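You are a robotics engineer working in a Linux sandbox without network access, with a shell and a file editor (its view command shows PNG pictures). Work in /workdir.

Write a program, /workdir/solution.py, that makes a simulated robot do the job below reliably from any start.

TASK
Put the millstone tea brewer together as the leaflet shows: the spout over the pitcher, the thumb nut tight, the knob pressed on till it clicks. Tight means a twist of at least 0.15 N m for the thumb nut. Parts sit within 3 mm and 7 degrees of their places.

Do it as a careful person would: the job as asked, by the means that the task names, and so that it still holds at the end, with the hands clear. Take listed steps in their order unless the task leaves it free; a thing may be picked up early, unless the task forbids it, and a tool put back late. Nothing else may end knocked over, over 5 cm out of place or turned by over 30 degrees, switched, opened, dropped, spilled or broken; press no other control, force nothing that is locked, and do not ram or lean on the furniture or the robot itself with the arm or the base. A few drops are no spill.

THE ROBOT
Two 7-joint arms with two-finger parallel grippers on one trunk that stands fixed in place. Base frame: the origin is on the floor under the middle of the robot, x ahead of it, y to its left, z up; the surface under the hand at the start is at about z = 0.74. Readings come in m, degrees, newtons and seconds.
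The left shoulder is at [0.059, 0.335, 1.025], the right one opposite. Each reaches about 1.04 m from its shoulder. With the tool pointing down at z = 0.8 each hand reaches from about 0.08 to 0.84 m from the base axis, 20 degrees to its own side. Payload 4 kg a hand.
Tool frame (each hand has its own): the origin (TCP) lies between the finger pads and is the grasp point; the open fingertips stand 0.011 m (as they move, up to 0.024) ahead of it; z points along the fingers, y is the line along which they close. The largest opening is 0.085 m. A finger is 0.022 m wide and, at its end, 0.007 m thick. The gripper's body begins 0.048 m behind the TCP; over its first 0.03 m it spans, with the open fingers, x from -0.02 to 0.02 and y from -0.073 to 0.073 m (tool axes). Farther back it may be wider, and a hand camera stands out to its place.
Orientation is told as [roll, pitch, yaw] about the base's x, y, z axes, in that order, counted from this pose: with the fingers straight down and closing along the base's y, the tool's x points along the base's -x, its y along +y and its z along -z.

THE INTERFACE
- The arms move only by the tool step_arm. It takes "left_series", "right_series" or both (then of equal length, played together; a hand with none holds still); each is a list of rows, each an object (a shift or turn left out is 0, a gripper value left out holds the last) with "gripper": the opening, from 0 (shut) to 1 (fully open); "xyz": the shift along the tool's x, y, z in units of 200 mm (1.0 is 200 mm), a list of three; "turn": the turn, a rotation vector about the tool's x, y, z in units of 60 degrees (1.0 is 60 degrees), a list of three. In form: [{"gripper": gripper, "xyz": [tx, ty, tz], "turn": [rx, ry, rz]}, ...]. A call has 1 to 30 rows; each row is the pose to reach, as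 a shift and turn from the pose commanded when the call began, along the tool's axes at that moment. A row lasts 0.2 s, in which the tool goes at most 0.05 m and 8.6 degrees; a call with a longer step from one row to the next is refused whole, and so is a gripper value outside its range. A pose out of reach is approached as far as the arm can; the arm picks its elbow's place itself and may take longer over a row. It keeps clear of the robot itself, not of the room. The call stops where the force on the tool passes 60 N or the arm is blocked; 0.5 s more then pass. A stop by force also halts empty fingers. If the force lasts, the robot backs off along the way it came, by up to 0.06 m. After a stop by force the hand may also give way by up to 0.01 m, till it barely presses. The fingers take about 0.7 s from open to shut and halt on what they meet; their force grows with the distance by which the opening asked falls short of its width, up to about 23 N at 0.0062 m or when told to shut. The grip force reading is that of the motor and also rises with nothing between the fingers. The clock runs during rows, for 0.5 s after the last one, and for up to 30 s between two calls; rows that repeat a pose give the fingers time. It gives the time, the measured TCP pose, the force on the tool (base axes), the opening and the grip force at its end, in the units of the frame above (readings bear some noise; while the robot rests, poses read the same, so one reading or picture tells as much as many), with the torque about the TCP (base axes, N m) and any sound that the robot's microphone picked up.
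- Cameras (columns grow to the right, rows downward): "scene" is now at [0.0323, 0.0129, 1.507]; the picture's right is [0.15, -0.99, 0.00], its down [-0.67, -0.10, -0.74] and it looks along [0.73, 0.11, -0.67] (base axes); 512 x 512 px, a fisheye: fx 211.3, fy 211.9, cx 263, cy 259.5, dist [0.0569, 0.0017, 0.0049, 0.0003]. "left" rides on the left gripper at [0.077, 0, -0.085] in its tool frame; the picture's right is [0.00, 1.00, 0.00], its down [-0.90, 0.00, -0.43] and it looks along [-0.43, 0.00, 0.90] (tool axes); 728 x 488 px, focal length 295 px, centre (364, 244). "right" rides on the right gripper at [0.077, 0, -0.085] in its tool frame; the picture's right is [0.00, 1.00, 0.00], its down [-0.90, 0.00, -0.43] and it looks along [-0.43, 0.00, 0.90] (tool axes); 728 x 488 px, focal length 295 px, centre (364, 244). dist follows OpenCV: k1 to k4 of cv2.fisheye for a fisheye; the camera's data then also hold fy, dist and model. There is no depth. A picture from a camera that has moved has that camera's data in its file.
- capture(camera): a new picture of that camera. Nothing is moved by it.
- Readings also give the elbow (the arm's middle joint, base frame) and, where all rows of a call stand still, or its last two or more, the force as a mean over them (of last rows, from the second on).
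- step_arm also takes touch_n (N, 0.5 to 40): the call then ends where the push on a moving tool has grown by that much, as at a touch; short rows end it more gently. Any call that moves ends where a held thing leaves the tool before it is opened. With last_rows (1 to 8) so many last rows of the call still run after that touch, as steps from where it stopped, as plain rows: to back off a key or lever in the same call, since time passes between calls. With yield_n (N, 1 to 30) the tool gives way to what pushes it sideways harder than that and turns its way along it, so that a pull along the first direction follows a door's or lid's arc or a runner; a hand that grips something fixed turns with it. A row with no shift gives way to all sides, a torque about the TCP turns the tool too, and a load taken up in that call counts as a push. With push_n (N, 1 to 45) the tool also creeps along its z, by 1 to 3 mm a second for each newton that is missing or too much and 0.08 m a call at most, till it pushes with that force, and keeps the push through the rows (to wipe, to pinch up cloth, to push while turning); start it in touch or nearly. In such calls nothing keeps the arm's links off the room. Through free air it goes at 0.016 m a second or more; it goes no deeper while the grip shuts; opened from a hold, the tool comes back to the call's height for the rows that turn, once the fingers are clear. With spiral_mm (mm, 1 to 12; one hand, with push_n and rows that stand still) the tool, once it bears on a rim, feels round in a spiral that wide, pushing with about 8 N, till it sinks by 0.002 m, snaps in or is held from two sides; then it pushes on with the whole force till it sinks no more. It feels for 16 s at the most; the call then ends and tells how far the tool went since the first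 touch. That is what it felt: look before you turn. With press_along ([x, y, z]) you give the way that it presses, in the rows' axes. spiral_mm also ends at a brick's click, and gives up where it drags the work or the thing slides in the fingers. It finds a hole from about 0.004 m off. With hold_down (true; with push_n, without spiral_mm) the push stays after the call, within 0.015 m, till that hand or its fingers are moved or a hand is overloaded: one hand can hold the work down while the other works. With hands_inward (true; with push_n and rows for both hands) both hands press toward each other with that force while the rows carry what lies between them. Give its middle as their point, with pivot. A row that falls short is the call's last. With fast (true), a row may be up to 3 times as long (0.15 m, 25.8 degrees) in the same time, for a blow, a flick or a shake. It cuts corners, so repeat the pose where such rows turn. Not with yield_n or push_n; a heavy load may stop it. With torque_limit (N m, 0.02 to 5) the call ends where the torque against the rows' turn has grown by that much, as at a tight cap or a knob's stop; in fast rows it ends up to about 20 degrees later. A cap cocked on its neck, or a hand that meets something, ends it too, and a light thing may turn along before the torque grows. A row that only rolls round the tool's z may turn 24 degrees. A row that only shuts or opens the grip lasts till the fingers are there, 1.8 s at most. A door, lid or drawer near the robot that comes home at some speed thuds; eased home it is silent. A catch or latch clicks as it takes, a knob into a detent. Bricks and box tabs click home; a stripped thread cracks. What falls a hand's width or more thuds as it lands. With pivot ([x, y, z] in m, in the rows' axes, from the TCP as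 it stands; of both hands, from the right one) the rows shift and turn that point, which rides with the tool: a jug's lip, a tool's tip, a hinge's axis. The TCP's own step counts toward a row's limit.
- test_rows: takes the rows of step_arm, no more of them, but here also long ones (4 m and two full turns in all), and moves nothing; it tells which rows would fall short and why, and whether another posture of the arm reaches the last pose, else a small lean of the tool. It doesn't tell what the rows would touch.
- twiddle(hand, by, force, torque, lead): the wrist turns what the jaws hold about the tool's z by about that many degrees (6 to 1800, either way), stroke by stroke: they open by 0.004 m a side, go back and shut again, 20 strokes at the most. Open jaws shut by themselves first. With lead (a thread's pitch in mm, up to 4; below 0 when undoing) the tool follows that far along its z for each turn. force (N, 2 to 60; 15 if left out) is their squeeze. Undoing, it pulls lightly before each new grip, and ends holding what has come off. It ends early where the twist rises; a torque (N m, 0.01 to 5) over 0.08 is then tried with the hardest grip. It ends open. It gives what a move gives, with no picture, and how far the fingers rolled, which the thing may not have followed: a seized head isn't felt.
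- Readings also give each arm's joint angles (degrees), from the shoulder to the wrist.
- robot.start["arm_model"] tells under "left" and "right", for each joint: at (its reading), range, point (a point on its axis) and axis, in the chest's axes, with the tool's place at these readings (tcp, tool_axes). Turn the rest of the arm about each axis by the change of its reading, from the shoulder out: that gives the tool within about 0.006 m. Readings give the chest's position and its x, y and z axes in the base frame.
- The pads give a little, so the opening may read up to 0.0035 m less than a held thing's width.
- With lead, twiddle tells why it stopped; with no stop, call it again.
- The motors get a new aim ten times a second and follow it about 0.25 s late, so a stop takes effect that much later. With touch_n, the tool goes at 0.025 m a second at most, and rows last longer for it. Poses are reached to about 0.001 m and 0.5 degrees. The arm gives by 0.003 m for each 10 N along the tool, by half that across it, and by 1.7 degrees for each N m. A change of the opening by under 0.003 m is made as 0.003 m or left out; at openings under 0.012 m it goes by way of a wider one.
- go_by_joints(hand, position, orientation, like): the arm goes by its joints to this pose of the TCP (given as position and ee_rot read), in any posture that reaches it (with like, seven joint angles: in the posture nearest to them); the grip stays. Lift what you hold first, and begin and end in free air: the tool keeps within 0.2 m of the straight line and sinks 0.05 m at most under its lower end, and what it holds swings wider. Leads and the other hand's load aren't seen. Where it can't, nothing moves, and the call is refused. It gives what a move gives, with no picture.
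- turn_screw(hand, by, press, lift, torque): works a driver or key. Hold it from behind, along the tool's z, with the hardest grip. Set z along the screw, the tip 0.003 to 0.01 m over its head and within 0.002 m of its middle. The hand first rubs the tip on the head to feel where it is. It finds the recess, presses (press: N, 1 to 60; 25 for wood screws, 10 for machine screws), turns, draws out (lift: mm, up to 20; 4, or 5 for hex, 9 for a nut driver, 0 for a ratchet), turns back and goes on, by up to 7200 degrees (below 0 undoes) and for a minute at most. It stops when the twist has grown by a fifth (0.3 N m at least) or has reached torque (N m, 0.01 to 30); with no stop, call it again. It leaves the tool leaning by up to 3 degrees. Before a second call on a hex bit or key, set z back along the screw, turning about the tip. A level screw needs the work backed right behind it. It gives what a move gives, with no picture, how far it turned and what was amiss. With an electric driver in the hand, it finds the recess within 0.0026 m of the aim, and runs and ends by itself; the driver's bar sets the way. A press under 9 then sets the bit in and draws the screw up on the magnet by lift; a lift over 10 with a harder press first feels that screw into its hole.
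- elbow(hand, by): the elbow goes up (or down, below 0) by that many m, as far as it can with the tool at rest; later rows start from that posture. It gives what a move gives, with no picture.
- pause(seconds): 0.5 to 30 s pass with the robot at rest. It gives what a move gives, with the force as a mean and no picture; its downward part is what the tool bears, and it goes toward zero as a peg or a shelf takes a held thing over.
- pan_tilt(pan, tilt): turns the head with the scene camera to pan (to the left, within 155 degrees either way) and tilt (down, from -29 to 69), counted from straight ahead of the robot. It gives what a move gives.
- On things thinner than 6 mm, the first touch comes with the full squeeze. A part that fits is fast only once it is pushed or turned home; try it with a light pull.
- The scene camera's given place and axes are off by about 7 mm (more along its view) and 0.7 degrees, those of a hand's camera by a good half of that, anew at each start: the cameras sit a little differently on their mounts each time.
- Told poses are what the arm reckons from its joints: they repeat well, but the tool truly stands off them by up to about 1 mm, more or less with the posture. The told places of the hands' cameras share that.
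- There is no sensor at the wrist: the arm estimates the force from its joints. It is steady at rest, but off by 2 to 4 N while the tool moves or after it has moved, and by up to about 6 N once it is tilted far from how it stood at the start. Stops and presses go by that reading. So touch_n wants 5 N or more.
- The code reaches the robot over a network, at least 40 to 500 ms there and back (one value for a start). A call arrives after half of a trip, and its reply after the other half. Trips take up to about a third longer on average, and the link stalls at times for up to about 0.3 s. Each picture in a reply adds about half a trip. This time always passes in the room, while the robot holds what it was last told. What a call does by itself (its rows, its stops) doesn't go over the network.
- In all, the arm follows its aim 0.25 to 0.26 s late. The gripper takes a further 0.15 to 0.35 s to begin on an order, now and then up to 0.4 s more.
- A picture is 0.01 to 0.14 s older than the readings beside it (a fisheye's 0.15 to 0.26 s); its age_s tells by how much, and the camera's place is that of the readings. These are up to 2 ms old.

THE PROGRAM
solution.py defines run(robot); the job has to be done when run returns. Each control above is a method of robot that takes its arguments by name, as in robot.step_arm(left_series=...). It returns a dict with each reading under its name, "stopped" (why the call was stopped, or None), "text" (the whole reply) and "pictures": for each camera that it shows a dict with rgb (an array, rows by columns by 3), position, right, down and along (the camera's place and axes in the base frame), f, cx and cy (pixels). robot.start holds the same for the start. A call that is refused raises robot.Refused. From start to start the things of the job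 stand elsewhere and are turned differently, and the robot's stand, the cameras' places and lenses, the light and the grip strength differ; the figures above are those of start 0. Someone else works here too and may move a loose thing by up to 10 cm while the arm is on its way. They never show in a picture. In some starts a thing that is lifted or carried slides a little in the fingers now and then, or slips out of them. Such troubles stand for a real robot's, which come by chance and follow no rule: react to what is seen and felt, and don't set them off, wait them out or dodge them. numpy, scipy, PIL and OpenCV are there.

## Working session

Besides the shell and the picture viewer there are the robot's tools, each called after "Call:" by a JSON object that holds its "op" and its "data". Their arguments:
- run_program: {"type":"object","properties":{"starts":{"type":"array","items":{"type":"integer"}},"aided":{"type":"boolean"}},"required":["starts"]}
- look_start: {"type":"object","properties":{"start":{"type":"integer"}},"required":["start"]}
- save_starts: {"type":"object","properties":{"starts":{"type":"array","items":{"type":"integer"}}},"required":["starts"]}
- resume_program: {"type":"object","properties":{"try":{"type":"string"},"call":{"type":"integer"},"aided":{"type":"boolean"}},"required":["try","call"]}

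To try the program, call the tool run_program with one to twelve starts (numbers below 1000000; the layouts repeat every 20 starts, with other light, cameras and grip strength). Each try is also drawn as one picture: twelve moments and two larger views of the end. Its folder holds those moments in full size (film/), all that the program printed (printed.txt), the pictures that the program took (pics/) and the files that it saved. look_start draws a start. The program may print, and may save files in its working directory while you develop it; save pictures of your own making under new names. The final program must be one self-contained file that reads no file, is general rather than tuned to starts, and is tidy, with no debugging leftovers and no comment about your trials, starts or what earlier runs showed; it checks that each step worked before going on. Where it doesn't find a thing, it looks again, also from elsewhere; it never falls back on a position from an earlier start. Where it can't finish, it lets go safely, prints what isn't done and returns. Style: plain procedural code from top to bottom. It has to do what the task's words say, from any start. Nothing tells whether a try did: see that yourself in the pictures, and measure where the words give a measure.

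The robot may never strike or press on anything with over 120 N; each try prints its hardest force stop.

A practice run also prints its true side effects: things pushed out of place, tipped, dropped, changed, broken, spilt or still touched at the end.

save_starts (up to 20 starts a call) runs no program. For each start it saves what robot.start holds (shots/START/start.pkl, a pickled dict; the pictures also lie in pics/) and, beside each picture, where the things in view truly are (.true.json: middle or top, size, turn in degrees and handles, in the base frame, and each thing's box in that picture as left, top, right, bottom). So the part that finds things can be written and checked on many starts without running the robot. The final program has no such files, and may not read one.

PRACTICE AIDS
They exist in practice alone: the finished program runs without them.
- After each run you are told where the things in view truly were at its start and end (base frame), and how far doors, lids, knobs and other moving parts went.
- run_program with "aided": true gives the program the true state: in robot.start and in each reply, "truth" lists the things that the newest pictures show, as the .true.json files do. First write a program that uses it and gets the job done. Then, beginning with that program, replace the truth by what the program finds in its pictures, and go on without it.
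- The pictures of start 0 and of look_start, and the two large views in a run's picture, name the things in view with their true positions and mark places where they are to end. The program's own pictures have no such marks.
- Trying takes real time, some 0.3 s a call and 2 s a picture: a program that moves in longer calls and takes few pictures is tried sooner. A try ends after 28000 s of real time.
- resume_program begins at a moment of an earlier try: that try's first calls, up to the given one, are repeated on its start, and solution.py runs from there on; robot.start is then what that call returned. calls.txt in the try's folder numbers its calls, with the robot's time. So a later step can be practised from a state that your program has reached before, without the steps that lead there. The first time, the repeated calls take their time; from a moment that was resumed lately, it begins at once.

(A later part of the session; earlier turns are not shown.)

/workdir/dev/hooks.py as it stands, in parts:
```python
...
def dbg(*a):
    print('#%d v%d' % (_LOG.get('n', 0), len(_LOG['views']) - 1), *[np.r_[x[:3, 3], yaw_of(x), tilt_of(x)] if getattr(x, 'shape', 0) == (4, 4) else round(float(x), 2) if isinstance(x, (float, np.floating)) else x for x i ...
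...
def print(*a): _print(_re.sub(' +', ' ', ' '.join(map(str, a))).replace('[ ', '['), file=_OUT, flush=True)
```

Call:
{"op": "run_program", "data": {"starts": [0,1,5,6,9,10,11,12,13,14,17,19], "aided": true}}

```text
start 0: the program ran to its end; ended at 797 s after 463 calls; force stops 0; side effects: none; picture: runs/015_start0/film.png
truly, at the start (base frame, m): brewer base middle [0.609, 0.209, 0.749], turned 84.0 degrees; brewer pillar middle [0.592, 0.382, 0.788], turned -86.0 degrees; brewer pitcher middle [0.664, 0.419, 0.764], turned -160.0 degrees; brewer cup middle [0.429, -0.102, 0.754], turned -57.0 degrees; spouted mill bed middle [0.461, 0.381, 0.75], turned 63.0 degrees; nylon washer middle [0.45, 0.269, 0.768], turned 90.0 degrees; millstone bowl middle [0.629, 0.024, 0.771], turned -159.0 degrees; crank handle middle [0.382, 0.164, 0.766], turned -123.0 degrees; infuser basket middle [0.451, 0.102, 0.758], turned 68.0 degrees; millstone lid middle [0.549, -0.077, 0.752], turned 84.0 degrees; thumb nut middle [0.646, 0.233, 0.764], turned -99.0 degrees; lid knob middle [0.51, 0.021, 0.75], turned 69.0 degrees; parts holder middle [0.451, 0.227, 0.757], turned -90.0 degrees; oolong packet middle [0.535, -0.22, 0.757], turned -86.0 degrees; boxed cup pair middle [0.435, -0.22, 0.759], turned -90.0 degrees; boxed caddy middle [0.635, -0.22, 0.76], turned -86.0 degrees
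truly, at the end (base frame, m): brewer base middle [0.609, 0.209, 0.749], turned 84.0 degrees; brewer pillar middle [0.602, 0.145, 0.796], turned -95.0 degrees; brewer pitcher middle [0.611, 0.224, 0.778], turned -4.0 degrees; brewer cup middle [0.617, 0.29, 0.768], turned -12.0 degrees; spouted mill bed middle [0.603, 0.157, 0.832], turned 85.0 degrees; millstone bowl middle [0.6, 0.133, 0.859], turned -96.0 degrees; crank handle middle [0.597, 0.101, 0.894], turned -119.0 degrees; millstone lid middle [0.602, 0.144, 0.904], turned 104.0 degrees; lid knob middle [0.602, 0.144, 0.918], turned 83.0 degrees; shipping carton back bottom flap middle [0.451, -0.565, 0.751], turned to 0.0 degrees (shut 90.0, open 0.0); shipping carton front bottom flap middle [0.451, -0.425, 0.742], turned to 0.0 degrees (shut 90.0, open 0.0); shipping carton left bottom flap middle [0.455, -0.395, 0.748], turned to 0.0 degrees (shut 90.0, open 0.0); shipping carton back wall middle [0.535, -0.565, 0.751], turned to 178.0 degrees (shut 90.0, open 0.0)
truly, parts that move: shipping carton back bottom flap turns from 90 (shut) to 0 (open) degrees: 0 at the start, 0 to 0 on the way, 0 at the end; shipping carton front bottom flap turns from 90 (shut) to 0 (open) degrees: 0 at the start, 0 to 0 on the way, 0 at the end; shipping carton left bottom flap turns from 90 (shut) to 0 (open) degrees: 0 at the start, 0 to 0 on the way, 0 at the end; shipping carton left wall turns from 90 (shut) to 0 (open) degrees: 2 at the start, 2 to 2 on the way, 2 at the end; shipping carton back wall turns from 90 (shut) to 0 (open) degrees: 178 at the start, 178 to 178 on the way, 178 at the end
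real 996 cpu 41 done 11

start 1: the program ran to its end; ended at 536 s after 270 calls; force stops 0; side effects: none; picture: runs/015_start1/film.png
truly, at the start (base frame, m): brewer base middle [0.514, 0.036, 0.749], turned -37.0 degrees; brewer pillar middle [0.475, 0.243, 0.788], turned -151.0 degrees; brewer pitcher middle [0.416, 0.168, 0.764], turned -61.0 degrees; brewer cup middle [0.654, 0.061, 0.754], turned -47.0 degrees; spouted mill bed middle [0.303, 0.111, 0.75], turned 22.0 degrees; nylon washer middle [0.443, -0.053, 0.768], turned 120.0 degrees; millstone bowl middle [0.693, -0.035, 0.771], turned 133.0 degrees; crank handle middle [0.603, 0.085, 0.766], turned -133.0 degrees; infuser basket middle [0.637, -0.207, 0.758], turned -42.0 degrees; millstone lid middle [0.715, -0.137, 0.752], turned 44.0 degrees; thumb nut middle [0.34, 0.154, 0.746], turned -30.0 degrees; lid knob middle [0.359, 0.196, 0.75], turned -35.0 degrees; brewer leaflet middle [0.686, 0.198, 0.886], turned -45.0 degrees; parts holder middle [0.464, -0.09, 0.757], turned -60.0 degrees; boxed cup pair middle [0.746, -0.343, 0.759], turned -45.0 degrees; oolong packet middle [0.817, -0.272, 0.757], turned -41.0 degrees
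truly, at the end (base frame, m): brewer base middle [0.514, 0.036, 0.749], turned -37.0 degrees; brewer pillar middle [0.462, 0.075, 0.796], turned -125.0 degrees; brewer pitcher middle [0.527, 0.027, 0.778], turned -126.0 degrees; brewer cup middle [0.578, -0.011, 0.768], turned -14.0 degrees; spouted mill bed middle [0.472, 0.068, 0.832], turned -35.0 degrees; nylon washer middle [0.463, 0.074, 0.83], turned 129.0 degrees; millstone bowl middle [0.693, -0.035, 0.771], turned 133.0 degrees; crank handle middle [0.603, 0.085, 0.766], turned -133.0 degrees; infuser basket middle [0.637, -0.207, 0.758], turned -42.0 degrees; millstone lid middle [0.715, -0.137, 0.752], turned 44.0 degrees; thumb nut middle [0.462, 0.075, 0.839], turned -44.0 degrees; lid knob middle [0.359, 0.196, 0.75], turned -35.0 degrees; parts holder middle [0.464, -0.09, 0.757], turned -60.0 degrees; brewer leaflet middle [0.686, 0.198, 0.886], turned -45.0 degrees; oolong packet middle [0.817, -0.272, 0.757], turned -41.0 degrees; boxed cup pair middle [0.746, -0.343, 0.759], turned -45.0 degrees
EXC Trouble('the bowl could not be placed')
real 720 cpu 31 done 6

start 5: the program ran to its end; ended at 852 s after 434 calls; force stops 0; side effects: none; picture: runs/015_start5/film.png
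truly, at the start (base frame, m): brewer base middle [0.467, 0.145, 0.749], turned -88.0 degrees; brewer pillar middle [0.489, 0.38, 0.788], turned -50.0 degrees; brewer pitcher middle [0.499, 0.306, 0.764], turned 6.0 degrees; brewer cup middle [0.567, 0.059, 0.754], turned -8.0 degrees; spouted mill bed middle [0.333, 0.323, 0.75], turned 74.0 degrees; nylon washer middle [0.335, 0.217, 0.768], turned 90.0 degrees; millstone bowl middle [0.494, -0.097, 0.771], turned -84.0 degrees; crank handle middle [0.575, 0.2, 0.766], turned 170.0 degrees; infuser basket middle [0.3, 0.026, 0.758], turned 28.0 degrees; millstone lid middle [0.381, -0.126, 0.752], turned 92.0 degrees; thumb nut middle [0.419, 0.103, 0.764], turned 1.0 degrees; lid knob middle [0.386, 0.15, 0.75], turned 28.0 degrees; oolong packet middle [0.435, -0.27, 0.757], turned -86.0 degrees; brewer leaflet middle [0.68, 0.138, 0.886], turned -90.0 degrees; boxed cup pair middle [0.335, -0.27, 0.759], turned -90.0 degrees; boxed caddy middle [0.535, -0.27, 0.76], turned -86.0 degrees
truly, at the end (base frame, m): brewer base middle [0.467, 0.145, 0.749], turned -88.0 degrees; brewer pillar middle [0.465, 0.209, 0.796], turned -88.0 degrees; brewer pitcher middle [0.467, 0.13, 0.778], turned -180.0 degrees; brewer cup middle [0.469, 0.065, 0.768], turned 73.0 degrees; spouted mill bed middle [0.466, 0.197, 0.832], turned -87.0 degrees; millstone bowl middle [0.466, 0.221, 0.859], turned 85.0 degrees; crank handle middle [0.575, 0.2, 0.766], turned 170.0 degrees; infuser basket middle [0.3, 0.026, 0.758], turned 28.0 degrees; millstone lid middle [0.381, -0.126, 0.752], turned 92.0 degrees; lid knob middle [0.386, 0.15, 0.75], turned 28.0 degrees; parts holder middle [0.335, 0.175, 0.757], turned -90.0 degrees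; brewer leaflet middle [0.68, 0.138, 0.886], turned -90.0 degrees; shipping carton left bottom flap middle [0.355, -0.445, 0.748], turned to 0.0 degrees (shut 90.0, open 0.0); shipping carton front bottom flap middle [0.351, -0.475, 0.742], turned to 0.0 degrees (shut 90.0, open 0.0); shipping carton back bottom flap middle [0.351, -0.615, 0.751], turned to 0.0 degrees (shut 90.0, open 0.0); shipping carton left wall middle [0.435, -0.445, 0.748], turned to 2.0 degrees (shut 90.0, open 0.0)
truly, parts that move: shipping carton left bottom flap turns from 90 (shut) to 0 (open) degrees: 0 at the start, 0 to 0 on the way, 0 at the end; shipping carton front bottom flap turns from 90 (shut) to 0 (open) degrees: 0 at the start, 0 to 0 on the way, 0 at the end; shipping carton back bottom flap turns from 90 (shut) to 0 (open) degrees: 0 at the start, 0 to 0 on the way, 0 at the end; shipping carton left wall turns from 90 (shut) to 0 (open) degrees: 2 at the start, 2 to 2 on the way, 2 at the end
EXC Trouble('the bowl could not be placed')
real 1126 cpu 76 done 6

start 6: the program ran to its end; ended at 845 s after 421 calls; force stops 0; side effects: none; picture: runs/015_start6/film.png
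truly, at the start (base frame, m): brewer base middle [0.459, 0.028, 0.749], turned -94.0 degrees; brewer pillar middle [0.487, 0.181, 0.788], turned 0.0 degrees; brewer pitcher middle [0.503, 0.274, 0.764], turned 121.0 degrees; brewer cup middle [0.562, -0.102, 0.754], turned 88.0 degrees; spouted mill bed middle [0.347, 0.242, 0.75], turned 80.0 degrees; nylon washer middle [0.308, 0.109, 0.768], turned 102.0 degrees; millstone bowl middle [0.526, -0.225, 0.771], turned -124.0 degrees; crank handle middle [0.371, 0.138, 0.766], turned -13.0 degrees; infuser basket middle [0.321, -0.054, 0.758], turned 83.0 degrees; millstone lid middle [0.367, -0.15, 0.752], turned 1.0 degrees; thumb nut middle [0.429, 0.28, 0.746], turned -22.0 degrees; lid knob middle [0.418, -0.233, 0.75], turned -3.0 degrees; brewer leaflet middle [0.671, 0.031, 0.886], turned -90.0 degrees; boxed caddy middle [0.535, -0.37, 0.76], turned -86.0 degrees; oolong packet middle [0.435, -0.37, 0.757], turned -86.0 degrees; boxed cup pair middle [0.335, -0.37, 0.759], turned -90.0 degrees
truly, at the end (base frame, m): brewer base middle [0.459, 0.028, 0.749], turned -94.0 degrees; brewer pillar middle [0.464, 0.092, 0.796], turned -3.0 degrees; brewer pitcher middle [0.458, 0.012, 0.778], turned 177.0 degrees; brewer cup middle [0.454, -0.051, 0.768], turned 134.0 degrees; spouted mill bed middle [0.463, 0.08, 0.832], turned -93.0 degrees; nylon washer middle [0.464, 0.092, 0.83], turned 116.0 degrees; millstone bowl middle [0.465, 0.103, 0.859], turned 86.0 degrees; crank handle middle [0.467, 0.135, 0.894], turned -84.0 degrees; millstone lid middle [0.464, 0.092, 0.904], turned 18.0 degrees; thumb nut middle [0.464, 0.092, 0.839], turned -61.0 degrees; shipping carton left bottom flap middle [0.355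, -0.545, 0.748], turned to 0.0 degrees (shut 90.0, open 0.0); shipping carton front bottom flap middle [0.351, -0.575, 0.742], turned to 0.0 degrees (shut 90.0, open 0.0); boxed cup pair middle [0.335, -0.37, 0.759], turned -90.0 degrees; shipping carton left wall middle [0.435, -0.545, 0.748], turned to 2.0 degrees (shut 90.0, open 0.0); shipping carton middle [0.435, -0.575, 0.742], turned -90.0 degrees; shipping carton back bottom flap middle [0.351, -0.715, 0.751], turned to 0.0 degrees (shut 90.0, open 0.0)
truly, parts that move: shipping carton left bottom flap turns from 90 (shut) to 0 (open) degrees: 0 at the start, 0 to 0 on the way, 0 at the end; shipping carton front bottom flap turns from 90 (shut) to 0 (open) degrees: 0 at the start, 0 to 0 on the way, 0 at the end; shipping carton left wall turns from 90 (shut) to 0 (open) degrees: 2 at the start, 2 to 2 on the way, 2 at the end; shipping carton back bottom flap turns from 90 (shut) to 0 (open) degrees: 0 at the start, 0 to 0 on the way, 0 at the end
real 1000 cpu 40 done 11

start 9: the program ran to its end; ended at 302 s after 149 calls; force stops 0; side effects: none; picture: runs/015_start9/film.png
truly, at the start (base frame, m): brewer base middle [0.401, 0.081, 0.749], turned -93.0 degrees; brewer pillar middle [0.425, 0.298, 0.788], turned -125.0 degrees; brewer pitcher middle [0.501, 0.121, 0.764], turned -87.0 degrees; brewer cup middle [0.508, -0.004, 0.754], turned 83.0 degrees; spouted mill bed middle [0.313, 0.275, 0.75], turned -3.0 degrees; nylon washer middle [0.279, 0.171, 0.768], turned 89.0 degrees; millstone bowl middle [0.465, -0.135, 0.771], turned 28.0 degrees; infuser basket middle [0.276, 0.011, 0.758], turned 98.0 degrees; millstone lid middle [0.355, -0.141, 0.752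], turned 89.0 degrees; thumb nut middle [0.222, 0.14, 0.746], turned -145.0 degrees; lid knob middle [0.517, 0.256, 0.75], turned -159.0 degrees; boxed caddy middle [0.485, -0.32, 0.76], turned -86.0 degrees; brewer leaflet middle [0.625, 0.105, 0.886], turned -90.0 degrees; oolong packet middle [0.385, -0.32, 0.757], turned -86.0 degrees; carton leaflet middle [0.625, -0.545, 0.886], turned -90.0 degrees; shipping carton left top flap middle [0.465, -0.495, 0.748], turned to 0.0 degrees (shut 90.0, open 0.0)
truly, at the end (base frame, m): brewer base middle [0.401, 0.081, 0.749], turned -93.0 degrees; brewer pillar middle [0.347, 0.208, 0.761], turned 141.0 degrees; brewer pitcher middle [0.501, 0.121, 0.764], turned -87.0 degrees; brewer cup middle [0.508, -0.004, 0.754], turned 83.0 degrees; spouted mill bed middle [0.313, 0.275, 0.75], turned -2.0 degrees; nylon washer middle [0.278, 0.171, 0.768], turned 89.0 degrees; millstone bowl middle [0.465, -0.135, 0.771], turned 28.0 degrees; crank handle middle [0.349, -0.205, 0.766], turned -132.0 degrees; infuser basket middle [0.276, 0.011, 0.758], turned 98.0 degrees; millstone lid middle [0.355, -0.141, 0.752], turned 89.0 degrees; thumb nut middle [0.222, 0.14, 0.746], turned -145.0 degrees; lid knob middle [0.517, 0.256, 0.75], turned -159.0 degrees; parts holder middle [0.277, 0.129, 0.757], turned -91.0 degrees; brewer leaflet middle [0.625, 0.105, 0.886], turned -90.0 degrees; shipping carton left bottom flap middle [0.305, -0.495, 0.748], turned to 0.0 degrees (shut 90.0, open 0.0); shipping carton front bottom flap middle [0.301, -0.525, 0.742], turned to 0.0 degrees (shut 90.0, open 0.0)
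truly, parts that move: shipping carton left top flap turns from 90 (shut) to 0 (open) degrees: 0 at the start, 0 to 0 on the way, 0 at the end; shipping carton left bottom flap turns from 90 (shut) to 0 (open) degrees: 0 at the start, 0 to 0 on the way, 0 at the end; shipping carton front bottom flap turns from 90 (shut) to 0 (open) degrees: 0 at the start, 0 to 0 on the way, 0 at the end; shipping carton left wall turns from 90 (shut) to 0 (open) degrees: 2 at the start, 2 to 2 on the way, 2 at the end
EXC Trouble('the pillar could not be placed')
real 400 cpu 68 done 0

start 10: the program ran to its end; ended at 192 s after 122 calls; force stops 0; side effects: none; picture: runs/015_start10/film.png
truly, at the start (base frame, m): brewer base middle [0.554, 0.023, 0.749], turned -84.0 degrees; brewer pillar middle [0.661, 0.075, 0.788], turned 135.0 degrees; brewer pitcher middle [0.654, 0.265, 0.764], turned -134.0 degrees; brewer cup middle [0.636, -0.14, 0.754], turned 95.0 degrees; spouted mill bed middle [0.48, 0.235, 0.75], turned 77.0 degrees; nylon washer middle [0.44, 0.107, 0.768], turned 93.0 degrees; millstone bowl middle [0.553, -0.233, 0.771], turned 18.0 degrees; crank handle middle [0.652, -0.053, 0.766], turned -51.0 degrees; infuser basket middle [0.424, -0.065, 0.758], turned 68.0 degrees; millstone lid middle [0.452, -0.238, 0.752], turned -19.0 degrees; thumb nut middle [0.633, 0.199, 0.746], turned -110.0 degrees; lid knob middle [0.585, 0.199, 0.75], turned -1.0 degrees; oolong packet middle [0.535, -0.37, 0.757], turned -86.0 degrees; boxed cup pair middle [0.435, -0.37, 0.759], turned -90.0 degrees; parts holder middle [0.442, 0.065, 0.757], turned -87.0 degrees; brewer leaflet middle [0.775, 0.055, 0.886], turned -90.0 degrees
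truly, at the end (base frame, m): brewer base middle [0.554, 0.023, 0.749], turned -84.0 degrees; brewer pillar middle [0.548, 0.086, 0.796], turned -174.0 degrees; brewer pitcher middle [0.556, 0.006, 0.778], turned -175.0 degrees; brewer cup middle [0.636, -0.14, 0.754], turned 95.0 degrees; spouted mill bed middle [0.48, 0.235, 0.75], turned 77.0 degrees; millstone bowl middle [0.553, -0.233, 0.771], turned 18.0 degrees; crank handle middle [0.652, -0.053, 0.766], turned -51.0 degrees; infuser basket middle [0.424, -0.065, 0.758], turned 68.0 degrees; millstone lid middle [0.452, -0.238, 0.752], turned -19.0 degrees; thumb nut middle [0.633, 0.199, 0.746], turned -110.0 degrees; lid knob middle [0.585, 0.199, 0.75], turned -1.0 degrees; brewer leaflet middle [0.775, 0.055, 0.886], turned -90.0 degrees; parts holder middle [0.442, 0.065, 0.757], turned -87.0 degrees; shipping carton left bottom flap middle [0.455, -0.545, 0.748], turned to 0.0 degrees (shut 90.0, open 0.0); shipping carton front bottom flap middle [0.451, -0.575, 0.742], turned to 0.0 degrees (shut 90.0, open 0.0); boxed cup pair middle [0.435, -0.37, 0.759], turned -90.0 degrees
truly, parts that move: shipping carton left bottom flap turns from 90 (shut) to 0 (open) degrees: 0 at the start, 0 to 0 on the way, 0 at the end; shipping carton front bottom flap turns from 90 (shut) to 0 (open) degrees: 0 at the start, 0 to 0 on the way, 0 at the end
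EXC Trouble('the cup could not be placed')
real 270 cpu 24 done 2

start 11: the program ran to its end; ended at 917 s after 426 calls; force stops 0; side effects: none; picture: runs/015_start11/film.png
truly, at the start (base frame, m): brewer base middle [0.44, 0.096, 0.749], turned -97.0 degrees; brewer pillar middle [0.476, 0.305, 0.788], turned -164.0 degrees; brewer pitcher middle [0.555, 0.295, 0.764], turned 2.0 degrees; brewer cup middle [0.565, 0.024, 0.754], turned 87.0 degrees; spouted mill bed middle [0.338, 0.311, 0.75], turned -177.0 degrees; millstone bowl middle [0.404, -0.092, 0.771], turned 81.0 degrees; crank handle middle [0.533, 0.103, 0.766], turned 153.0 degrees; infuser basket middle [0.405, -0.198, 0.758], turned -161.0 degrees; millstone lid middle [0.312, -0.041, 0.752], turned -91.0 degrees; thumb nut middle [0.432, 0.078, 0.76], turned -35.0 degrees; lid knob middle [0.48, -0.168, 0.75], turned -77.0 degrees; brewer leaflet middle [0.675, 0.105, 0.886], turned -90.0 degrees; boxed caddy middle [0.535, -0.32, 0.76], turned -86.0 degrees; oolong packet middle [0.435, -0.32, 0.757], turned -86.0 degrees; boxed cup pair middle [0.335, -0.32, 0.759], turned -90.0 degrees; parts holder middle [0.318, 0.167, 0.757], turned -94.0 degrees
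truly, at the end (base frame, m): brewer base middle [0.44, 0.096, 0.749], turned -97.0 degrees; brewer pitcher middle [0.439, 0.079, 0.778], turned 174.0 degrees; brewer cup middle [0.431, 0.016, 0.768], turned 160.0 degrees; spouted mill bed middle [0.447, 0.147, 0.832], turned -96.0 degrees; millstone bowl middle [0.448, 0.171, 0.859], turned 83.0 degrees; crank handle middle [0.453, 0.204, 0.894], turned 116.0 degrees; millstone lid middle [0.447, 0.16, 0.904], turned -56.0 degrees; lid knob middle [0.447, 0.16, 0.918], turned -54.0 degrees; shipping carton left bottom flap middle [0.355, -0.495, 0.748], turned to 0.0 degrees (shut 90.0, open 0.0); shipping carton front bottom flap middle [0.351, -0.525, 0.742], turned to 0.0 degrees (shut 90.0, open 0.0); shipping carton back bottom flap middle [0.351, -0.665, 0.751], turned to 0.0 degrees (shut 90.0, open 0.0); shipping carton left wall middle [0.435, -0.495, 0.748], turned to 2.0 degrees (shut 90.0, open 0.0); boxed cup pair middle [0.335, -0.32, 0.759], turned -90.0 degrees; shipping carton back wall middle [0.435, -0.665, 0.751], turned to 178.0 degrees (shut 90.0, open 0.0); shipping carton left top flap middle [0.515, -0.495, 0.748], turned to 0.0 degrees (shut 90.0, open 0.0); oolong packet middle [0.435, -0.32, 0.757], turned -86.0 degrees
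truly, parts that move: shipping carton left bottom flap turns from 90 (shut) to 0 (open) degrees: 0 at the start, 0 to 0 on the way, 0 at the end; shipping carton front bottom flap turns from 90 (shut) to 0 (open) degrees: 0 at the start, 0 to 0 on the way, 0 at the end; shipping carton back bottom flap turns from 90 (shut) to 0 (open) degrees: 0 at the start, 0 to 0 on the way, 0 at the end; shipping carton left wall turns from 90 (shut) to 0 (open) degrees: 2 at the start, 2 to 2 on the way, 2 at the end; shipping carton left top flap turns from 90 (shut) to 0 (open) degrees: 0 at the start, 0 to 0 on the way, 0 at the end; shipping carton back wall turns from 90 (shut) to 0 (open) degrees: 178 at the start, 178 to 178 on the way, 178 at the end
real 1055 cpu 41 done 11

start 12: the program ran to its end; ended at 815 s after 399 calls; force stops 0; side effects: none; picture: runs/015_start12/film.png
truly, at the start (base frame, m): brewer base middle [0.443, -0.018, 0.749], turned -88.0 degrees; brewer pillar middle [0.451, 0.192, 0.788], turned -145.0 degrees; brewer pitcher middle [0.552, 0.128, 0.764], turned 178.0 degrees; brewer cup middle [0.564, -0.149, 0.754], turned 100.0 degrees; spouted mill bed middle [0.322, 0.221, 0.75], turned -51.0 degrees; nylon washer middle [0.33, 0.048, 0.768], turned 103.0 degrees; millstone bowl middle [0.438, -0.219, 0.771], turned 41.0 degrees; crank handle middle [0.278, -0.075, 0.766], turned -10.0 degrees; infuser basket middle [0.333, -0.278, 0.758], turned -87.0 degrees; millstone lid middle [0.308, -0.135, 0.752], turned 163.0 degrees; thumb nut middle [0.408, 0.02, 0.764], turned -59.0 degrees; lid knob middle [0.485, 0.137, 0.75], turned -5.0 degrees; brewer leaflet middle [0.676, -0.001, 0.886], turned -89.0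 degrees; parts holder middle [0.34, 0.007, 0.757], turned -77.0 degrees; oolong packet middle [0.435, -0.42, 0.757], turned -86.0 degrees; boxed caddy middle [0.535, -0.42, 0.76], turned -86.0 degrees
truly, at the end (base frame, m): brewer base middle [0.443, -0.018, 0.749], turned -88.0 degrees; brewer pitcher middle [0.443, -0.034, 0.778], turned -178.0 degrees; brewer cup middle [0.446, -0.098, 0.768], turned 153.0 degrees; spouted mill bed middle [0.442, 0.034, 0.832], turned -85.0 degrees; millstone bowl middle [0.44, 0.058, 0.859], turned 92.0 degrees; crank handle middle [0.44, 0.091, 0.894], turned 15.0 degrees; millstone lid middle [0.44, 0.045, 0.904], turned -176.0 degrees; lid knob middle [0.485, 0.137, 0.75], turned -5.0 degrees; parts holder middle [0.34, 0.007, 0.757], turned -77.0 degrees; brewer leaflet middle [0.676, -0.001, 0.886], turned -89.0 degrees; boxed cup pair middle [0.335, -0.42, 0.759], turned -90.0 degrees; shipping carton left bottom flap middle [0.355, -0.595, 0.748], turned to 0.0 degrees (shut 90.0, open 0.0); shipping carton front bottom flap middle [0.351, -0.625, 0.742], turned to 0.0 degrees (shut 90.0, open 0.0); oolong packet middle [0.435, -0.42, 0.757], turned -86.0 degrees; shipping carton left wall middle [0.435, -0.595, 0.748], turned to 2.0 degrees (shut 90.0, open 0.0); shipping carton middle [0.435, -0.625, 0.742], turned -90.0 degrees
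truly, parts that move: shipping carton left bottom flap turns from 90 (shut) to 0 (open) degrees: 0 at the start, 0 to 0 on the way, 0 at the end; shipping carton front bottom flap turns from 90 (shut) to 0 (open) degrees: 0 at the start, 0 to 0 on the way, 0 at the end; shipping carton left wall turns from 90 (shut) to 0 (open) degrees: 2 at the start, 2 to 2 on the way, 2 at the end
EXC Trouble('the knob could not be placed')
real 924 cpu 42 done 10

start 13: the program ran to its end; ended at 706 s after 389 calls; force stops 0; side effects: none; picture: runs/015_start13/film.png
truly, at the start (base frame, m): brewer base middle [0.406, 0.099, 0.749], turned -87.0 degrees; brewer pillar middle [0.505, 0.314, 0.788], turned 107.0 degrees; brewer pitcher middle [0.417, 0.266, 0.764], turned 159.0 degrees; brewer cup middle [0.446, -0.068, 0.754], turned -103.0 degrees; spouted mill bed middle [0.297, 0.3, 0.75], turned 0.0 degrees; nylon washer middle [0.309, 0.132, 0.768], turned 93.0 degrees; millstone bowl middle [0.373, -0.162, 0.771], turned -23.0 degrees; crank handle middle [0.326, -0.002, 0.766], turned 171.0 degrees; infuser basket middle [0.27, -0.043, 0.758], turned -92.0 degrees; millstone lid middle [0.23, -0.143, 0.752], turned 5.0 degrees; thumb nut middle [0.232, 0.171, 0.746], turned -93.0 degrees; lid knob middle [0.487, 0.243, 0.75], turned -45.0 degrees; boxed caddy middle [0.485, -0.32, 0.76], turned -86.0 degrees; brewer leaflet middle [0.616, 0.057, 0.886], turned -86.0 degrees; oolong packet middle [0.385, -0.32, 0.757], turned -86.0 degrees; parts holder middle [0.311, 0.09, 0.757], turned -87.0 degrees
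truly, at the end (base frame, m): brewer base middle [0.406, 0.099, 0.749], turned -87.0 degrees; brewer pillar middle [0.403, 0.163, 0.796], turned 93.0 degrees; brewer pitcher middle [0.407, 0.082, 0.778], turned -177.0 degrees; brewer cup middle [0.409, 0.018, 0.768], turned -99.0 degrees; spouted mill bed middle [0.404, 0.15, 0.832], turned -86.0 degrees; millstone bowl middle [0.402, 0.173, 0.859], turned 93.0 degrees; crank handle middle [0.326, -0.002, 0.766], turned 171.0 degrees; millstone lid middle [0.404, 0.161, 0.904], turned 8.0 degrees; parts holder middle [0.311, 0.09, 0.757], turned -87.0 degrees; brewer leaflet middle [0.616, 0.057, 0.886], turned -86.0 degrees; shipping carton left bottom flap middle [0.305, -0.495, 0.748], turned to 0.0 degrees (shut 90.0, open 0.0); shipping carton front bottom flap middle [0.301, -0.525, 0.742], turned to 0.0 degrees (shut 90.0, open 0.0); shipping carton left wall middle [0.385, -0.495, 0.748], turned to 2.0 degrees (shut 90.0, open 0.0); shipping carton back bottom flap middle [0.301, -0.665, 0.751], turned to 0.0 degrees (shut 90.0, open 0.0); shipping carton back wall middle [0.385, -0.665, 0.751], turned to 178.0 degrees (shut 90.0, open 0.0); oolong packet middle [0.385, -0.32, 0.757], turned -86.0 degrees
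truly, parts that move: shipping carton left bottom flap turns from 90 (shut) to 0 (open) degrees: 0 at the start, 0 to 0 on the way, 0 at the end; shipping carton front bottom flap turns from 90 (shut) to 0 (open) degrees: 0 at the start, 0 to 0 on the way, 0 at the end; shipping carton left wall turns from 90 (shut) to 0 (open) degrees: 2 at the start, 2 to 2 on the way, 2 at the end; shipping carton back bottom flap turns from 90 (shut) to 0 (open) degrees: 0 at the start, 0 to 0 on the way, 0 at the end; shipping carton back wall turns from 90 (shut) to 0 (open) degrees: 178 at the start, 178 to 178 on the way, 178 at the end
EXC Trouble('the handle could not be placed')
real 897 cpu 42 done 9

start 14: the program ran to its end; ended at 378 s after 213 calls; force stops 0; side effects: none; picture: runs/015_start14/film.png
truly, at the start (base frame, m): brewer base middle [0.415, 0.005, 0.749], turned -90.0 degrees; brewer pillar middle [0.238, -0.066, 0.788], turned -1.0 degrees; brewer pitcher middle [0.479, 0.167, 0.764], turned -19.0 degrees; brewer cup middle [0.345, -0.291, 0.754], turned 110.0 degrees; spouted mill bed middle [0.319, 0.189, 0.75], turned 87.0 degrees; nylon washer middle [0.311, 0.071, 0.768], turned 97.0 degrees; millstone bowl middle [0.401, -0.178, 0.771], turned 58.0 degrees; crank handle middle [0.239, 0.071, 0.766], turned 87.0 degrees; infuser basket middle [0.262, -0.143, 0.758], turned 14.0 degrees; millstone lid middle [0.502, -0.214, 0.752], turned 133.0 degrees; thumb nut middle [0.213, 0.146, 0.746], turned 38.0 degrees; lid knob middle [0.52, -0.039, 0.75], turned 176.0 degrees; parts holder middle [0.316, 0.029, 0.757], turned -83.0 degrees; brewer leaflet middle [0.628, -0.007, 0.886], turned -89.0 degrees; boxed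 caddy middle [0.485, -0.42, 0.76], turned -86.0 degrees; oolong packet middle [0.385, -0.42, 0.757], turned -86.0 degrees
truly, at the end (base frame, m): brewer base middle [0.415, 0.005, 0.749], turned -90.0 degrees; brewer pillar middle [0.415, 0.069, 0.796], turned 0.0 degrees; brewer pitcher middle [0.413, -0.012, 0.778], turned -177.0 degrees; brewer cup middle [0.345, -0.291, 0.754], turned 110.0 degrees; spouted mill bed middle [0.319, 0.189, 0.75], turned 87.0 degrees; nylon washer middle [0.311, 0.071, 0.768], turned 97.0 degrees; millstone bowl middle [0.401, -0.178, 0.771], turned 58.0 degrees; crank handle middle [0.239, 0.071, 0.766], turned 87.0 degrees; infuser basket middle [0.262, -0.143, 0.758], turned 14.0 degrees; millstone lid middle [0.502, -0.214, 0.752], turned 133.0 degrees; thumb nut middle [0.213, 0.146, 0.746], turned 38.0 degrees; lid knob middle [0.52, -0.039, 0.75], turned 176.0 degrees; parts holder middle [0.316, 0.029, 0.757], turned -83.0 degrees; brewer leaflet middle [0.628, -0.007, 0.886], turned -89.0 degrees; boxed cup pair middle [0.285, -0.42, 0.759], turned -90.0 degrees; shipping carton left bottom flap middle [0.305, -0.595, 0.748], turned to 0.0 degrees (shut 90.0, open 0.0)
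truly, parts that move: shipping carton left bottom flap turns from 90 (shut) to 0 (open) degrees: 0 at the start, 0 to 0 on the way, 0 at the end; shipping carton front bottom flap turns from 90 (shut) to 0 (open) degrees: 0 at the start, 0 to 0 on the way, 0 at the end
EXC Trouble('the cup could not be placed')
real 470 cpu 80 done 2

start 17: the program ran to its end; ended at 750 s after 425 calls; force stops 0; side effects: none; picture: runs/015_start17/film.png
truly, at the start (base frame, m): brewer base middle [0.515, 0.155, 0.749], turned -90.0 degrees; brewer pillar middle [0.489, 0.366, 0.788], turned 82.0 degrees; brewer pitcher middle [0.575, 0.344, 0.764], turned 171.0 degrees; brewer cup middle [0.56, -0.033, 0.754], turned 95.0 degrees; spouted mill bed middle [0.402, 0.326, 0.75], turned -92.0 degrees; nylon washer middle [0.411, 0.22, 0.768], turned 98.0 degrees; millstone bowl middle [0.551, -0.13, 0.771], turned -136.0 degrees; crank handle middle [0.372, -0.037, 0.766], turned 174.0 degrees; infuser basket middle [0.443, -0.037, 0.758], turned 81.0 degrees; millstone lid middle [0.449, -0.144, 0.752], turned -176.0 degrees; thumb nut middle [0.492, 0.239, 0.764], turned 163.0 degrees; lid knob middle [0.607, 0.265, 0.75], turned -50.0 degrees; oolong packet middle [0.485, -0.27, 0.757], turned -86.0 degrees; boxed caddy middle [0.585, -0.27, 0.76], turned -86.0 degrees; boxed cup pair middle [0.385, -0.27, 0.759], turned -90.0 degrees; brewer leaflet middle [0.725, 0.155, 0.886], turned -90.0 degrees
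truly, at the end (base frame, m): brewer base middle [0.515, 0.155, 0.749], turned -90.0 degrees; brewer pillar middle [0.515, 0.219, 0.796], turned 90.0 degrees; brewer pitcher middle [0.516, 0.14, 0.778], turned 179.0 degrees; brewer cup middle [0.515, 0.075, 0.768], turned 105.0 degrees; spouted mill bed middle [0.516, 0.207, 0.832], turned -90.0 degrees; millstone bowl middle [0.517, 0.231, 0.859], turned 89.0 degrees; crank handle middle [0.517, 0.264, 0.894], turned -147.0 degrees; millstone lid middle [0.518, 0.22, 0.904], turned -141.0 degrees; lid knob middle [0.518, 0.22, 0.918], turned -60.0 degrees; shipping carton front bottom flap middle [0.401, -0.475, 0.742], turned to 0.0 degrees (shut 90.0, open 0.0); shipping carton left bottom flap middle [0.405, -0.445, 0.748], turned to 0.0 degrees (shut 90.0, open 0.0); shipping carton back bottom flap middle [0.401, -0.615, 0.751], turned to 0.0 degrees (shut 90.0, open 0.0); shipping carton left wall middle [0.485, -0.445, 0.748], turned to 2.0 degrees (shut 90.0, open 0.0); shipping carton middle [0.485, -0.475, 0.742], turned -90.0 degrees; shipping carton back wall middle [0.485, -0.615, 0.751], turned to 178.0 degrees (shut 90.0, open 0.0); boxed cup pair middle [0.385, -0.27, 0.759], turned -90.0 degrees
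truly, parts that move: shipping carton front bottom flap turns from 90 (shut) to 0 (open) degrees: 0 at the start, 0 to 0 on the way, 0 at the end; shipping carton left bottom flap turns from 90 (shut) to 0 (open) degrees: 0 at the start, 0 to 0 on the way, 0 at the end; shipping carton back bottom flap turns from 90 (shut) to 0 (open) degrees: 0 at the start, 0 to 0 on the way, 0 at the end; shipping carton left top flap turns from 90 (shut) to 0 (open) degrees: 0 at the start, 0 to 0 on the way, 0 at the end; shipping carton left wall turns from 90 (shut) to 0 (open) degrees: 2 at the start, 2 to 2 on the way, 2 at the end; shipping carton back wall turns from 90 (shut) to 0 (open) degrees: 178 at the start, 178 to 178 on the way, 178 at the end
real 879 cpu 34 done 11

start 19: the program ran to its end; ended at 805 s after 428 calls; force stops 0; side effects: none; picture: runs/015_start19/film.png
truly, at the start (base frame, m): brewer base middle [0.529, 0.154, 0.749], turned -91.0 degrees; brewer pillar middle [0.501, 0.353, 0.788], turned -179.0 degrees; brewer pitcher middle [0.594, 0.349, 0.764], turned -44.0 degrees; brewer cup middle [0.473, -0.041, 0.754], turned -130.0 degrees; spouted mill bed middle [0.361, 0.377, 0.75], turned -140.0 degrees; nylon washer middle [0.407, 0.213, 0.768], turned 86.0 degrees; millstone bowl middle [0.492, -0.151, 0.771], turned -146.0 degrees; crank handle middle [0.626, 0.194, 0.766], turned -146.0 degrees; infuser basket middle [0.401, 0.049, 0.758], turned 77.0 degrees; millstone lid middle [0.375, -0.083, 0.752], turned -42.0 degrees; thumb nut middle [0.547, 0.159, 0.764], turned 54.0 degrees; lid knob middle [0.612, 0.261, 0.75], turned -45.0 degrees; boxed cup pair middle [0.385, -0.27, 0.759], turned -90.0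 degrees; oolong packet middle [0.485, -0.27, 0.757], turned -86.0 degrees; parts holder middle [0.404, 0.171, 0.757], turned -94.0 degrees; brewer leaflet middle [0.722, 0.148, 0.886], turned -91.0 degrees
truly, at the end (base frame, m): brewer base middle [0.529, 0.154, 0.749], turned -91.0 degrees; brewer pitcher middle [0.529, 0.137, 0.778], turned 180.0 degrees; brewer cup middle [0.528, 0.073, 0.768], turned -112.0 degrees; spouted mill bed middle [0.531, 0.206, 0.832], turned -88.0 degrees; millstone bowl middle [0.53, 0.231, 0.859], turned 89.0 degrees; crank handle middle [0.531, 0.263, 0.894], turned -88.0 degrees; millstone lid middle [0.532, 0.218, 0.904], turned -3.0 degrees; lid knob middle [0.612, 0.261, 0.75], turned -45.0 degrees; brewer leaflet middle [0.722, 0.148, 0.886], turned -91.0 degrees; parts holder middle [0.404, 0.171, 0.757], turned -94.0 degrees; shipping carton front bottom flap middle [0.401, -0.475, 0.742], turned to 0.0 degrees (shut 90.0, open 0.0); shipping carton left bottom flap middle [0.405, -0.445, 0.748], turned to 0.0 degrees (shut 90.0, open 0.0); shipping carton back bottom flap middle [0.401, -0.615, 0.751], turned to 0.0 degrees (shut 90.0, open 0.0); shipping carton left wall middle [0.485, -0.445, 0.748], turned to 2.0 degrees (shut 90.0, open 0.0); shipping carton back wall middle [0.485, -0.615, 0.751], turned to 178.0 degrees (shut 90.0, open 0.0); boxed cup pair middle [0.385, -0.27, 0.759], turned -90.0 degrees
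truly, parts that move: shipping carton front bottom flap turns from 90 (shut) to 0 (open) degrees: 0 at the start, 0 to 0 on the way, 0 at the end; shipping carton left bottom flap turns from 90 (shut) to 0 (open) degrees: 0 at the start, 0 to 0 on the way, 0 at the end; shipping carton back bottom flap turns from 90 (shut) to 0 (open) degrees: 0 at the start, 0 to 0 on the way, 0 at the end; shipping carton left wall turns from 90 (shut) to 0 (open) degrees: 2 at the start, 2 to 2 on the way, 2 at the end; shipping carton back wall turns from 90 (shut) to 0 (open) degrees: 178 at the start, 178 to 178 on the way, 178 at the end
EXC Trouble('the knob could not be placed')
real 1003 cpu 41 done 10
```

```bash
cd /workdir; cat > dev/sum.sh <<'E'
#!/bin/bash
# troubles of a batch
for d in $(ls -d /workdir/runs/$1_* | sort -V); do echo "== ${d##*_}"; grep -h "again\|heard\|left the\|leaves\|spiral \[\|ot done\|blocked\|reach" $d/dbg.txt | sed -e 's/; trying again//; s/step_arm {[^}]*} \[[^]]*\] \[[^]]*\] \[[^]]*\]//' | uniq -c | sed 's/^ *1 //; s/^ *//' | cut -c1-${2:-150} | tr '\n' ';'; echo; done
E
chmod +x dev/sum.sh; dev/sum.sh 015
```

```text
== start0
the pitcher had to be set down on the way;the cup is not where it was;#456  0.0 heard: snap;
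== start1
#215 v53 spiral [2.2 -1.9 5.5 0.3 -0.3 0.8];#246  0.0853 right hand out of reach, approached as far as the arm can: row 21 (row 21: joint 6, 7 at its end (1 is at the shoulder); short by 0.01 m ;the right hand did not arrive: out of reach;#251  0.0853 right hand out of reach, approached as far as the arm can: row 2 (row 2: joint 6, 7 at its end (1 is at the shoulder); short by 0.01 m an;the right hand did not arrive: out of reach;#256  0.0853 right hand out of reach, approached as far as the arm can: row 2 (row 2: joint 6, 7 at its end (1 is at the shoulder); short by 0.009 m a;the right hand did not arrive: out of reach;#261  0.0853 right hand out of reach, approached as far as the arm can: row 2 (row 2: joint 6, 7 at its end (1 is at the shoulder); short by 0.008 m a;the right hand did not arrive: out of reach;#266  0.0853 right hand out of reach, approached as far as the arm can: row 2 (row 2: joint 6, 7 at its end (1 is at the shoulder); short by 0.008 m a;the right hand did not arrive: out of reach;
== start5
#279 v65 spiral [-0.1 -0.3 4.5 -0.2 -0.2 -0.8];#293 v68 spiral [2.7 0.5 4. 0.4 0.3 0.4];#307 v71 spiral [0.6 -1.5 4. 0.5 0.1 1.2];the bowl does not go into its seat;the bowl does not sit right;3 the bowl is not in sight;
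== start6
#414  0.0 heard: snap;
== start9
#44  0.0052 stopped in row 7 (left hand): the held thing left the tool; the commanded pose is now the measured one;the left hand did not arrive: stopped in row 7 (left hand): the held thing left the tool; the commanded pose is now the measured one;4 the pillar is not in sight;
== start10
#98  0.0584 left hand out of reach, approached as far as the arm can: row 12 (row 12: joint 7 at its end (1 is at the shoulder); short by 0.017 m and ;the left hand did not arrive: out of reach;#103  0.0664 left hand out of reach, approached as far as the arm can: row 1 (row 1: joint 7 at its end (1 is at the shoulder); short by 0.014 m and 0;the left hand did not arrive: out of reach;#108  0.0744 left hand out of reach, approached as far as the arm can: row 1 (row 1: joint 6, 7 at its end (1 is at the shoulder); short by 0.011 m an;the left hand did not arrive: out of reach;#113  0.0824 left hand out of reach, approached as far as the arm can: row 1 (row 1: joint 6, 7 at its end (1 is at the shoulder); short by 0.008 m an;the left hand did not arrive: out of reach;#118  0.0852 left hand out of reach, approached as far as the arm can: row 1 (row 1: joint 6, 7 at its end (1 is at the shoulder); short by 0.01 m and;the left hand did not arrive: out of reach;
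== start11
#76 v17 spiral [0.5 0. -1. -0.3 -0.5 1.8];#419  0.0 heard: snap;
== start12
5 no hand can take the knob from where it is;
== start13
#353  0.0324 left hand out of reach, approached as far as the arm can: row 2 (row 2: joint 1 at its end (1 is at the shoulder); short by 0.025 m and 0;the left hand did not arrive: out of reach;#361  0.0324 left hand out of reach, approached as far as the arm can: row 2 (row 2: joint 1 at its end (1 is at the shoulder); short by 0.026 m and 0;the left hand did not arrive: out of reach;#369  0.0324 left hand out of reach, approached as far as the arm can: row 2 (row 2: joint 1 at its end (1 is at the shoulder); short by 0.026 m and 0;the left hand did not arrive: out of reach;#377  0.0324 left hand out of reach, approached as far as the arm can: row 2 (row 2: joint 1 at its end (1 is at the shoulder); short by 0.026 m and 0;the left hand did not arrive: out of reach;#385  0.0324 left hand out of reach, approached as far as the arm can: row 2 (row 2: joint 1 at its end (1 is at the shoulder); short by 0.026 m and 0;the left hand did not arrive: out of reach;
== start14
5 the cup is not in sight;
== start17
#417  0.0 heard: snap;
== start19
#236 v57 spiral [2.6 -0.4 5.4 0.4 -0.5 -0.4];#250 v60 spiral [0.9 -2.4 5.5 0.2 -0.3 0.7];5 no hand can take the knob from where it is;
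```

```bash
cd /workdir && head -9 runs/015_start9/dbg.txt | cut -c1-220; cat > dev/slides.py <<'E'
import sys,re
for d in sys.argv[1:]:
    for l in open(d+'/dbg.txt'):
        m=re.match(r'.* check (\w+) \S+ \[.*?\] (\S+) (\S+) (\S+)',l)
        if m and (float(m[2])>(5 if m[1]=='bed' else 2.5) or float(m[4])<.3): print(d[-7:],l.strip())
E
python3 dev/slides.py runs/015*; echo; grep -A14 "MARK bowl" runs/015_start5/dbg.txt | cut -c1-200;  grep "recover\|inspect" runs/015_start5/dbg.txt | head -12| cut -c1-200
```

```text
#30 v8 MARK pillar 48.2
#36 v10 relocate pillar [425.1 297.7 740. 55.7 0. ] 0.76 [0.1 -0.2 -0.5]
#42 v11 grip pillar 41.2 [-0.1 0.1 0. -0.2 0.1 0.4] [0.1 -0.1 -0.1 0.1 0. 0.2] 0.64
 #44 step_arm {} [0.3973, 0.239, 0.8575] [1.1, 0.3, 2.7] [-0.15, 0.05, 0.0] 0.0052 stopped in row 7 (left hand): the held thing left the tool; the commanded pose is now the measured one
the left hand did not arrive: stopped in row 7 (left hand): the held thing left the tool; the commanded pose is now the measured one; trying again
#46 v12 recover 5.2 [397.2 238.9 857.5 141.2 179.9] T:pillar [400 238 740] y-143 t1
the pillar is not in sight; trying again
#78 v22 recover 85.2 [346.5 184.7 931. -110.2 179.6] 
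the pillar is not in sight; trying again
start11 #376 v90 check handle 14.4 [-0.2 -0.2 0.9 0.1 0.9 -0. ] 0.82 0.29 0.29 TE [0.1 0.7 -0.7] t0 y0
start14 #85 v21 check pitcher 48.8 [0.9 0.3 -0.6 0. 1.1 -0.3] 2.69 0.48 0.52 TE [-0.5 -0.2 -0.1] t0 y4
start19 #401 v96 check handle 14.4 [0.1 0. 0.3 0. 0.7 -0. ] 0.61 0.23 0.23 TE [-0.7 0.2 -0.8] t1 y-0
_start5 #274 v65 check bowl 58.7 [-0.7 -0.3 1.6 0.6 -0.6 -1.5] 5.26 0.25 0.37 TE [-0.2 -1.2 -6.8] t1 y-7
_start6 #270 v67 check bowl 59.7 [-1.6 -0.7 -0. 0.2 -0.7 0.6] 4.05 0.28 0.65 TE [1.7 -2.2 0.2] t0 y-0

#254 v60 MARK bowl 531.1
#260 v62 relocate bowl [492.5 -85.7 740.1 -84.1 0. ] 0.8 [-0.2 0. 0.2]
#266 v63 grip bowl 59.5 [-0. 0.3 0.4 -0.2 -0.1 -0.2] [-0.2 0.1 0.5 -0.2 -0. -0.1] 0.67
#274 v65 check bowl 58.7 [-0.7 -0.3 1.6 0.6 -0.6 -1.5] 5.26 0.25 0.37 TE [-0.2 -1.2 -6.8] t1 y-7
#274 v65 relocate washer [465.3 209.1 828. -88.5 0. ] 0.76 [-0.8 -0.3 -0. ]
 #278 step_arm {'touch_n': 6} [0.4657, 0.2101, 0.8896] [0.0, 1.2, -2.6] [0.01, 0.11, 0.18] 0.0587 stopped in row 8 (left hand): touch
#278 v65 down [0.6 0.8 4.9 -0. -0.1 -0.3]
 #279 step_arm {'push_n': 7, 'spiral_mm': 2.5} [0.4648, 0.2091, 0.8892] [1.7, 1.6, 3.9] [0.13, -0.04, 0.16] 0.0587 the left tool went since the first touch: [-0.0008, -0.0008, -0.0003]
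#279 v65 spiral [-0.1 -0.3 4.5 -0.2 -0.2 -0.8]
#281 v66 check bowl 58.7 [-0.1 0.2 0.4 0.2 -0.1 -0.1] 1.42 0.41 0.44 TE [1.2 -0.4 -4.5] t1 y-8
#288 v68 check bowl 58.7 [0.1 0. 0.3 0.1 0.1 -0.5] 1.51 0.4 0.43 TE [1.2 -0.4 -4.6] t1 y-8
#288 v68 relocate washer [464.7 208.4 828. -88.5 0. ] 0.78 [-0.6 -0.7 0. ]
 #292 step_arm {'touch_n': 6} [0.4644, 0.2082, 0.8895] [0.7, 1.5, -2.8] [-0.11, 0.09, 0.11] 0.0587 stopped in row 8 (left hand): touch
#292 v68 down [-0. -0.2 4.8 0.2 -0.1 0.2]
 #293 step_arm {'push_n': 7, 'spiral_mm': 2.5} [0.4676, 0.2087, 0.8887] [-0.9, 4.0, 6.4] [-0.17, 0.31, 0.12] 0.0587 the left tool went since the first touch: [0.0024, 0.0005, -0.0004]
#84 v20 inspect pillar [-0.3 0.2 0.3 0.1 0.1 -0.6] 0.74 T:pillar [465 209 748] y-89 t0
#117 v28 inspect pitcher [-0.1 0.1 -0.2 0. 0.5 1.6] 0.67 T:pitcher [467 130 754] y-180 t0
#149 v36 inspect cup [-0.1 -0.2 0.5 -0.1 -0.5 -0. ] 0.88 T:cup [469 65 754] y73 t0
#183 v44 inspect bed [0.1 -0.5 0.4 0.7 0.1 0.4] 0.82 T:bed [466 197 822] y-89 t0
#215 v52 inspect washer [0.5 0. 0.3 -0.7 -0.5 0. ] 0.88 T:washer [466 209 828] y96 t0
#254 v60 inspect nut [-0.9 0.1 -0.2 -0. -0.6 -0. ] 0.87 T:nut [465 209 833] y15 t0
#312 v73 recover 58.7 [465.2 205. 914.1 -130.1 179.5] T:bowl [466 216 853] y84 t1
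#352 v82 inspect bowl [0.5 -0.3 0.5 0.1 0.2 -6.8] 0.84 T:bowl [466 221 828] y85 t0
#354 v83 recover 70.5 [425.4 253.6 930.8 131.6 179.6] T:bowl [466 221 828] y85 t0
#386 v93 recover 85.3 [407.7 252. 930.8 -110.9 179.9] 
#409 v100 recover 85.3 [408. 251.8 930.7 -111.2 179.9] 
#432 v107 recover 85.3 [408.2 251.7 930.7 -110.9 179.9] 
```

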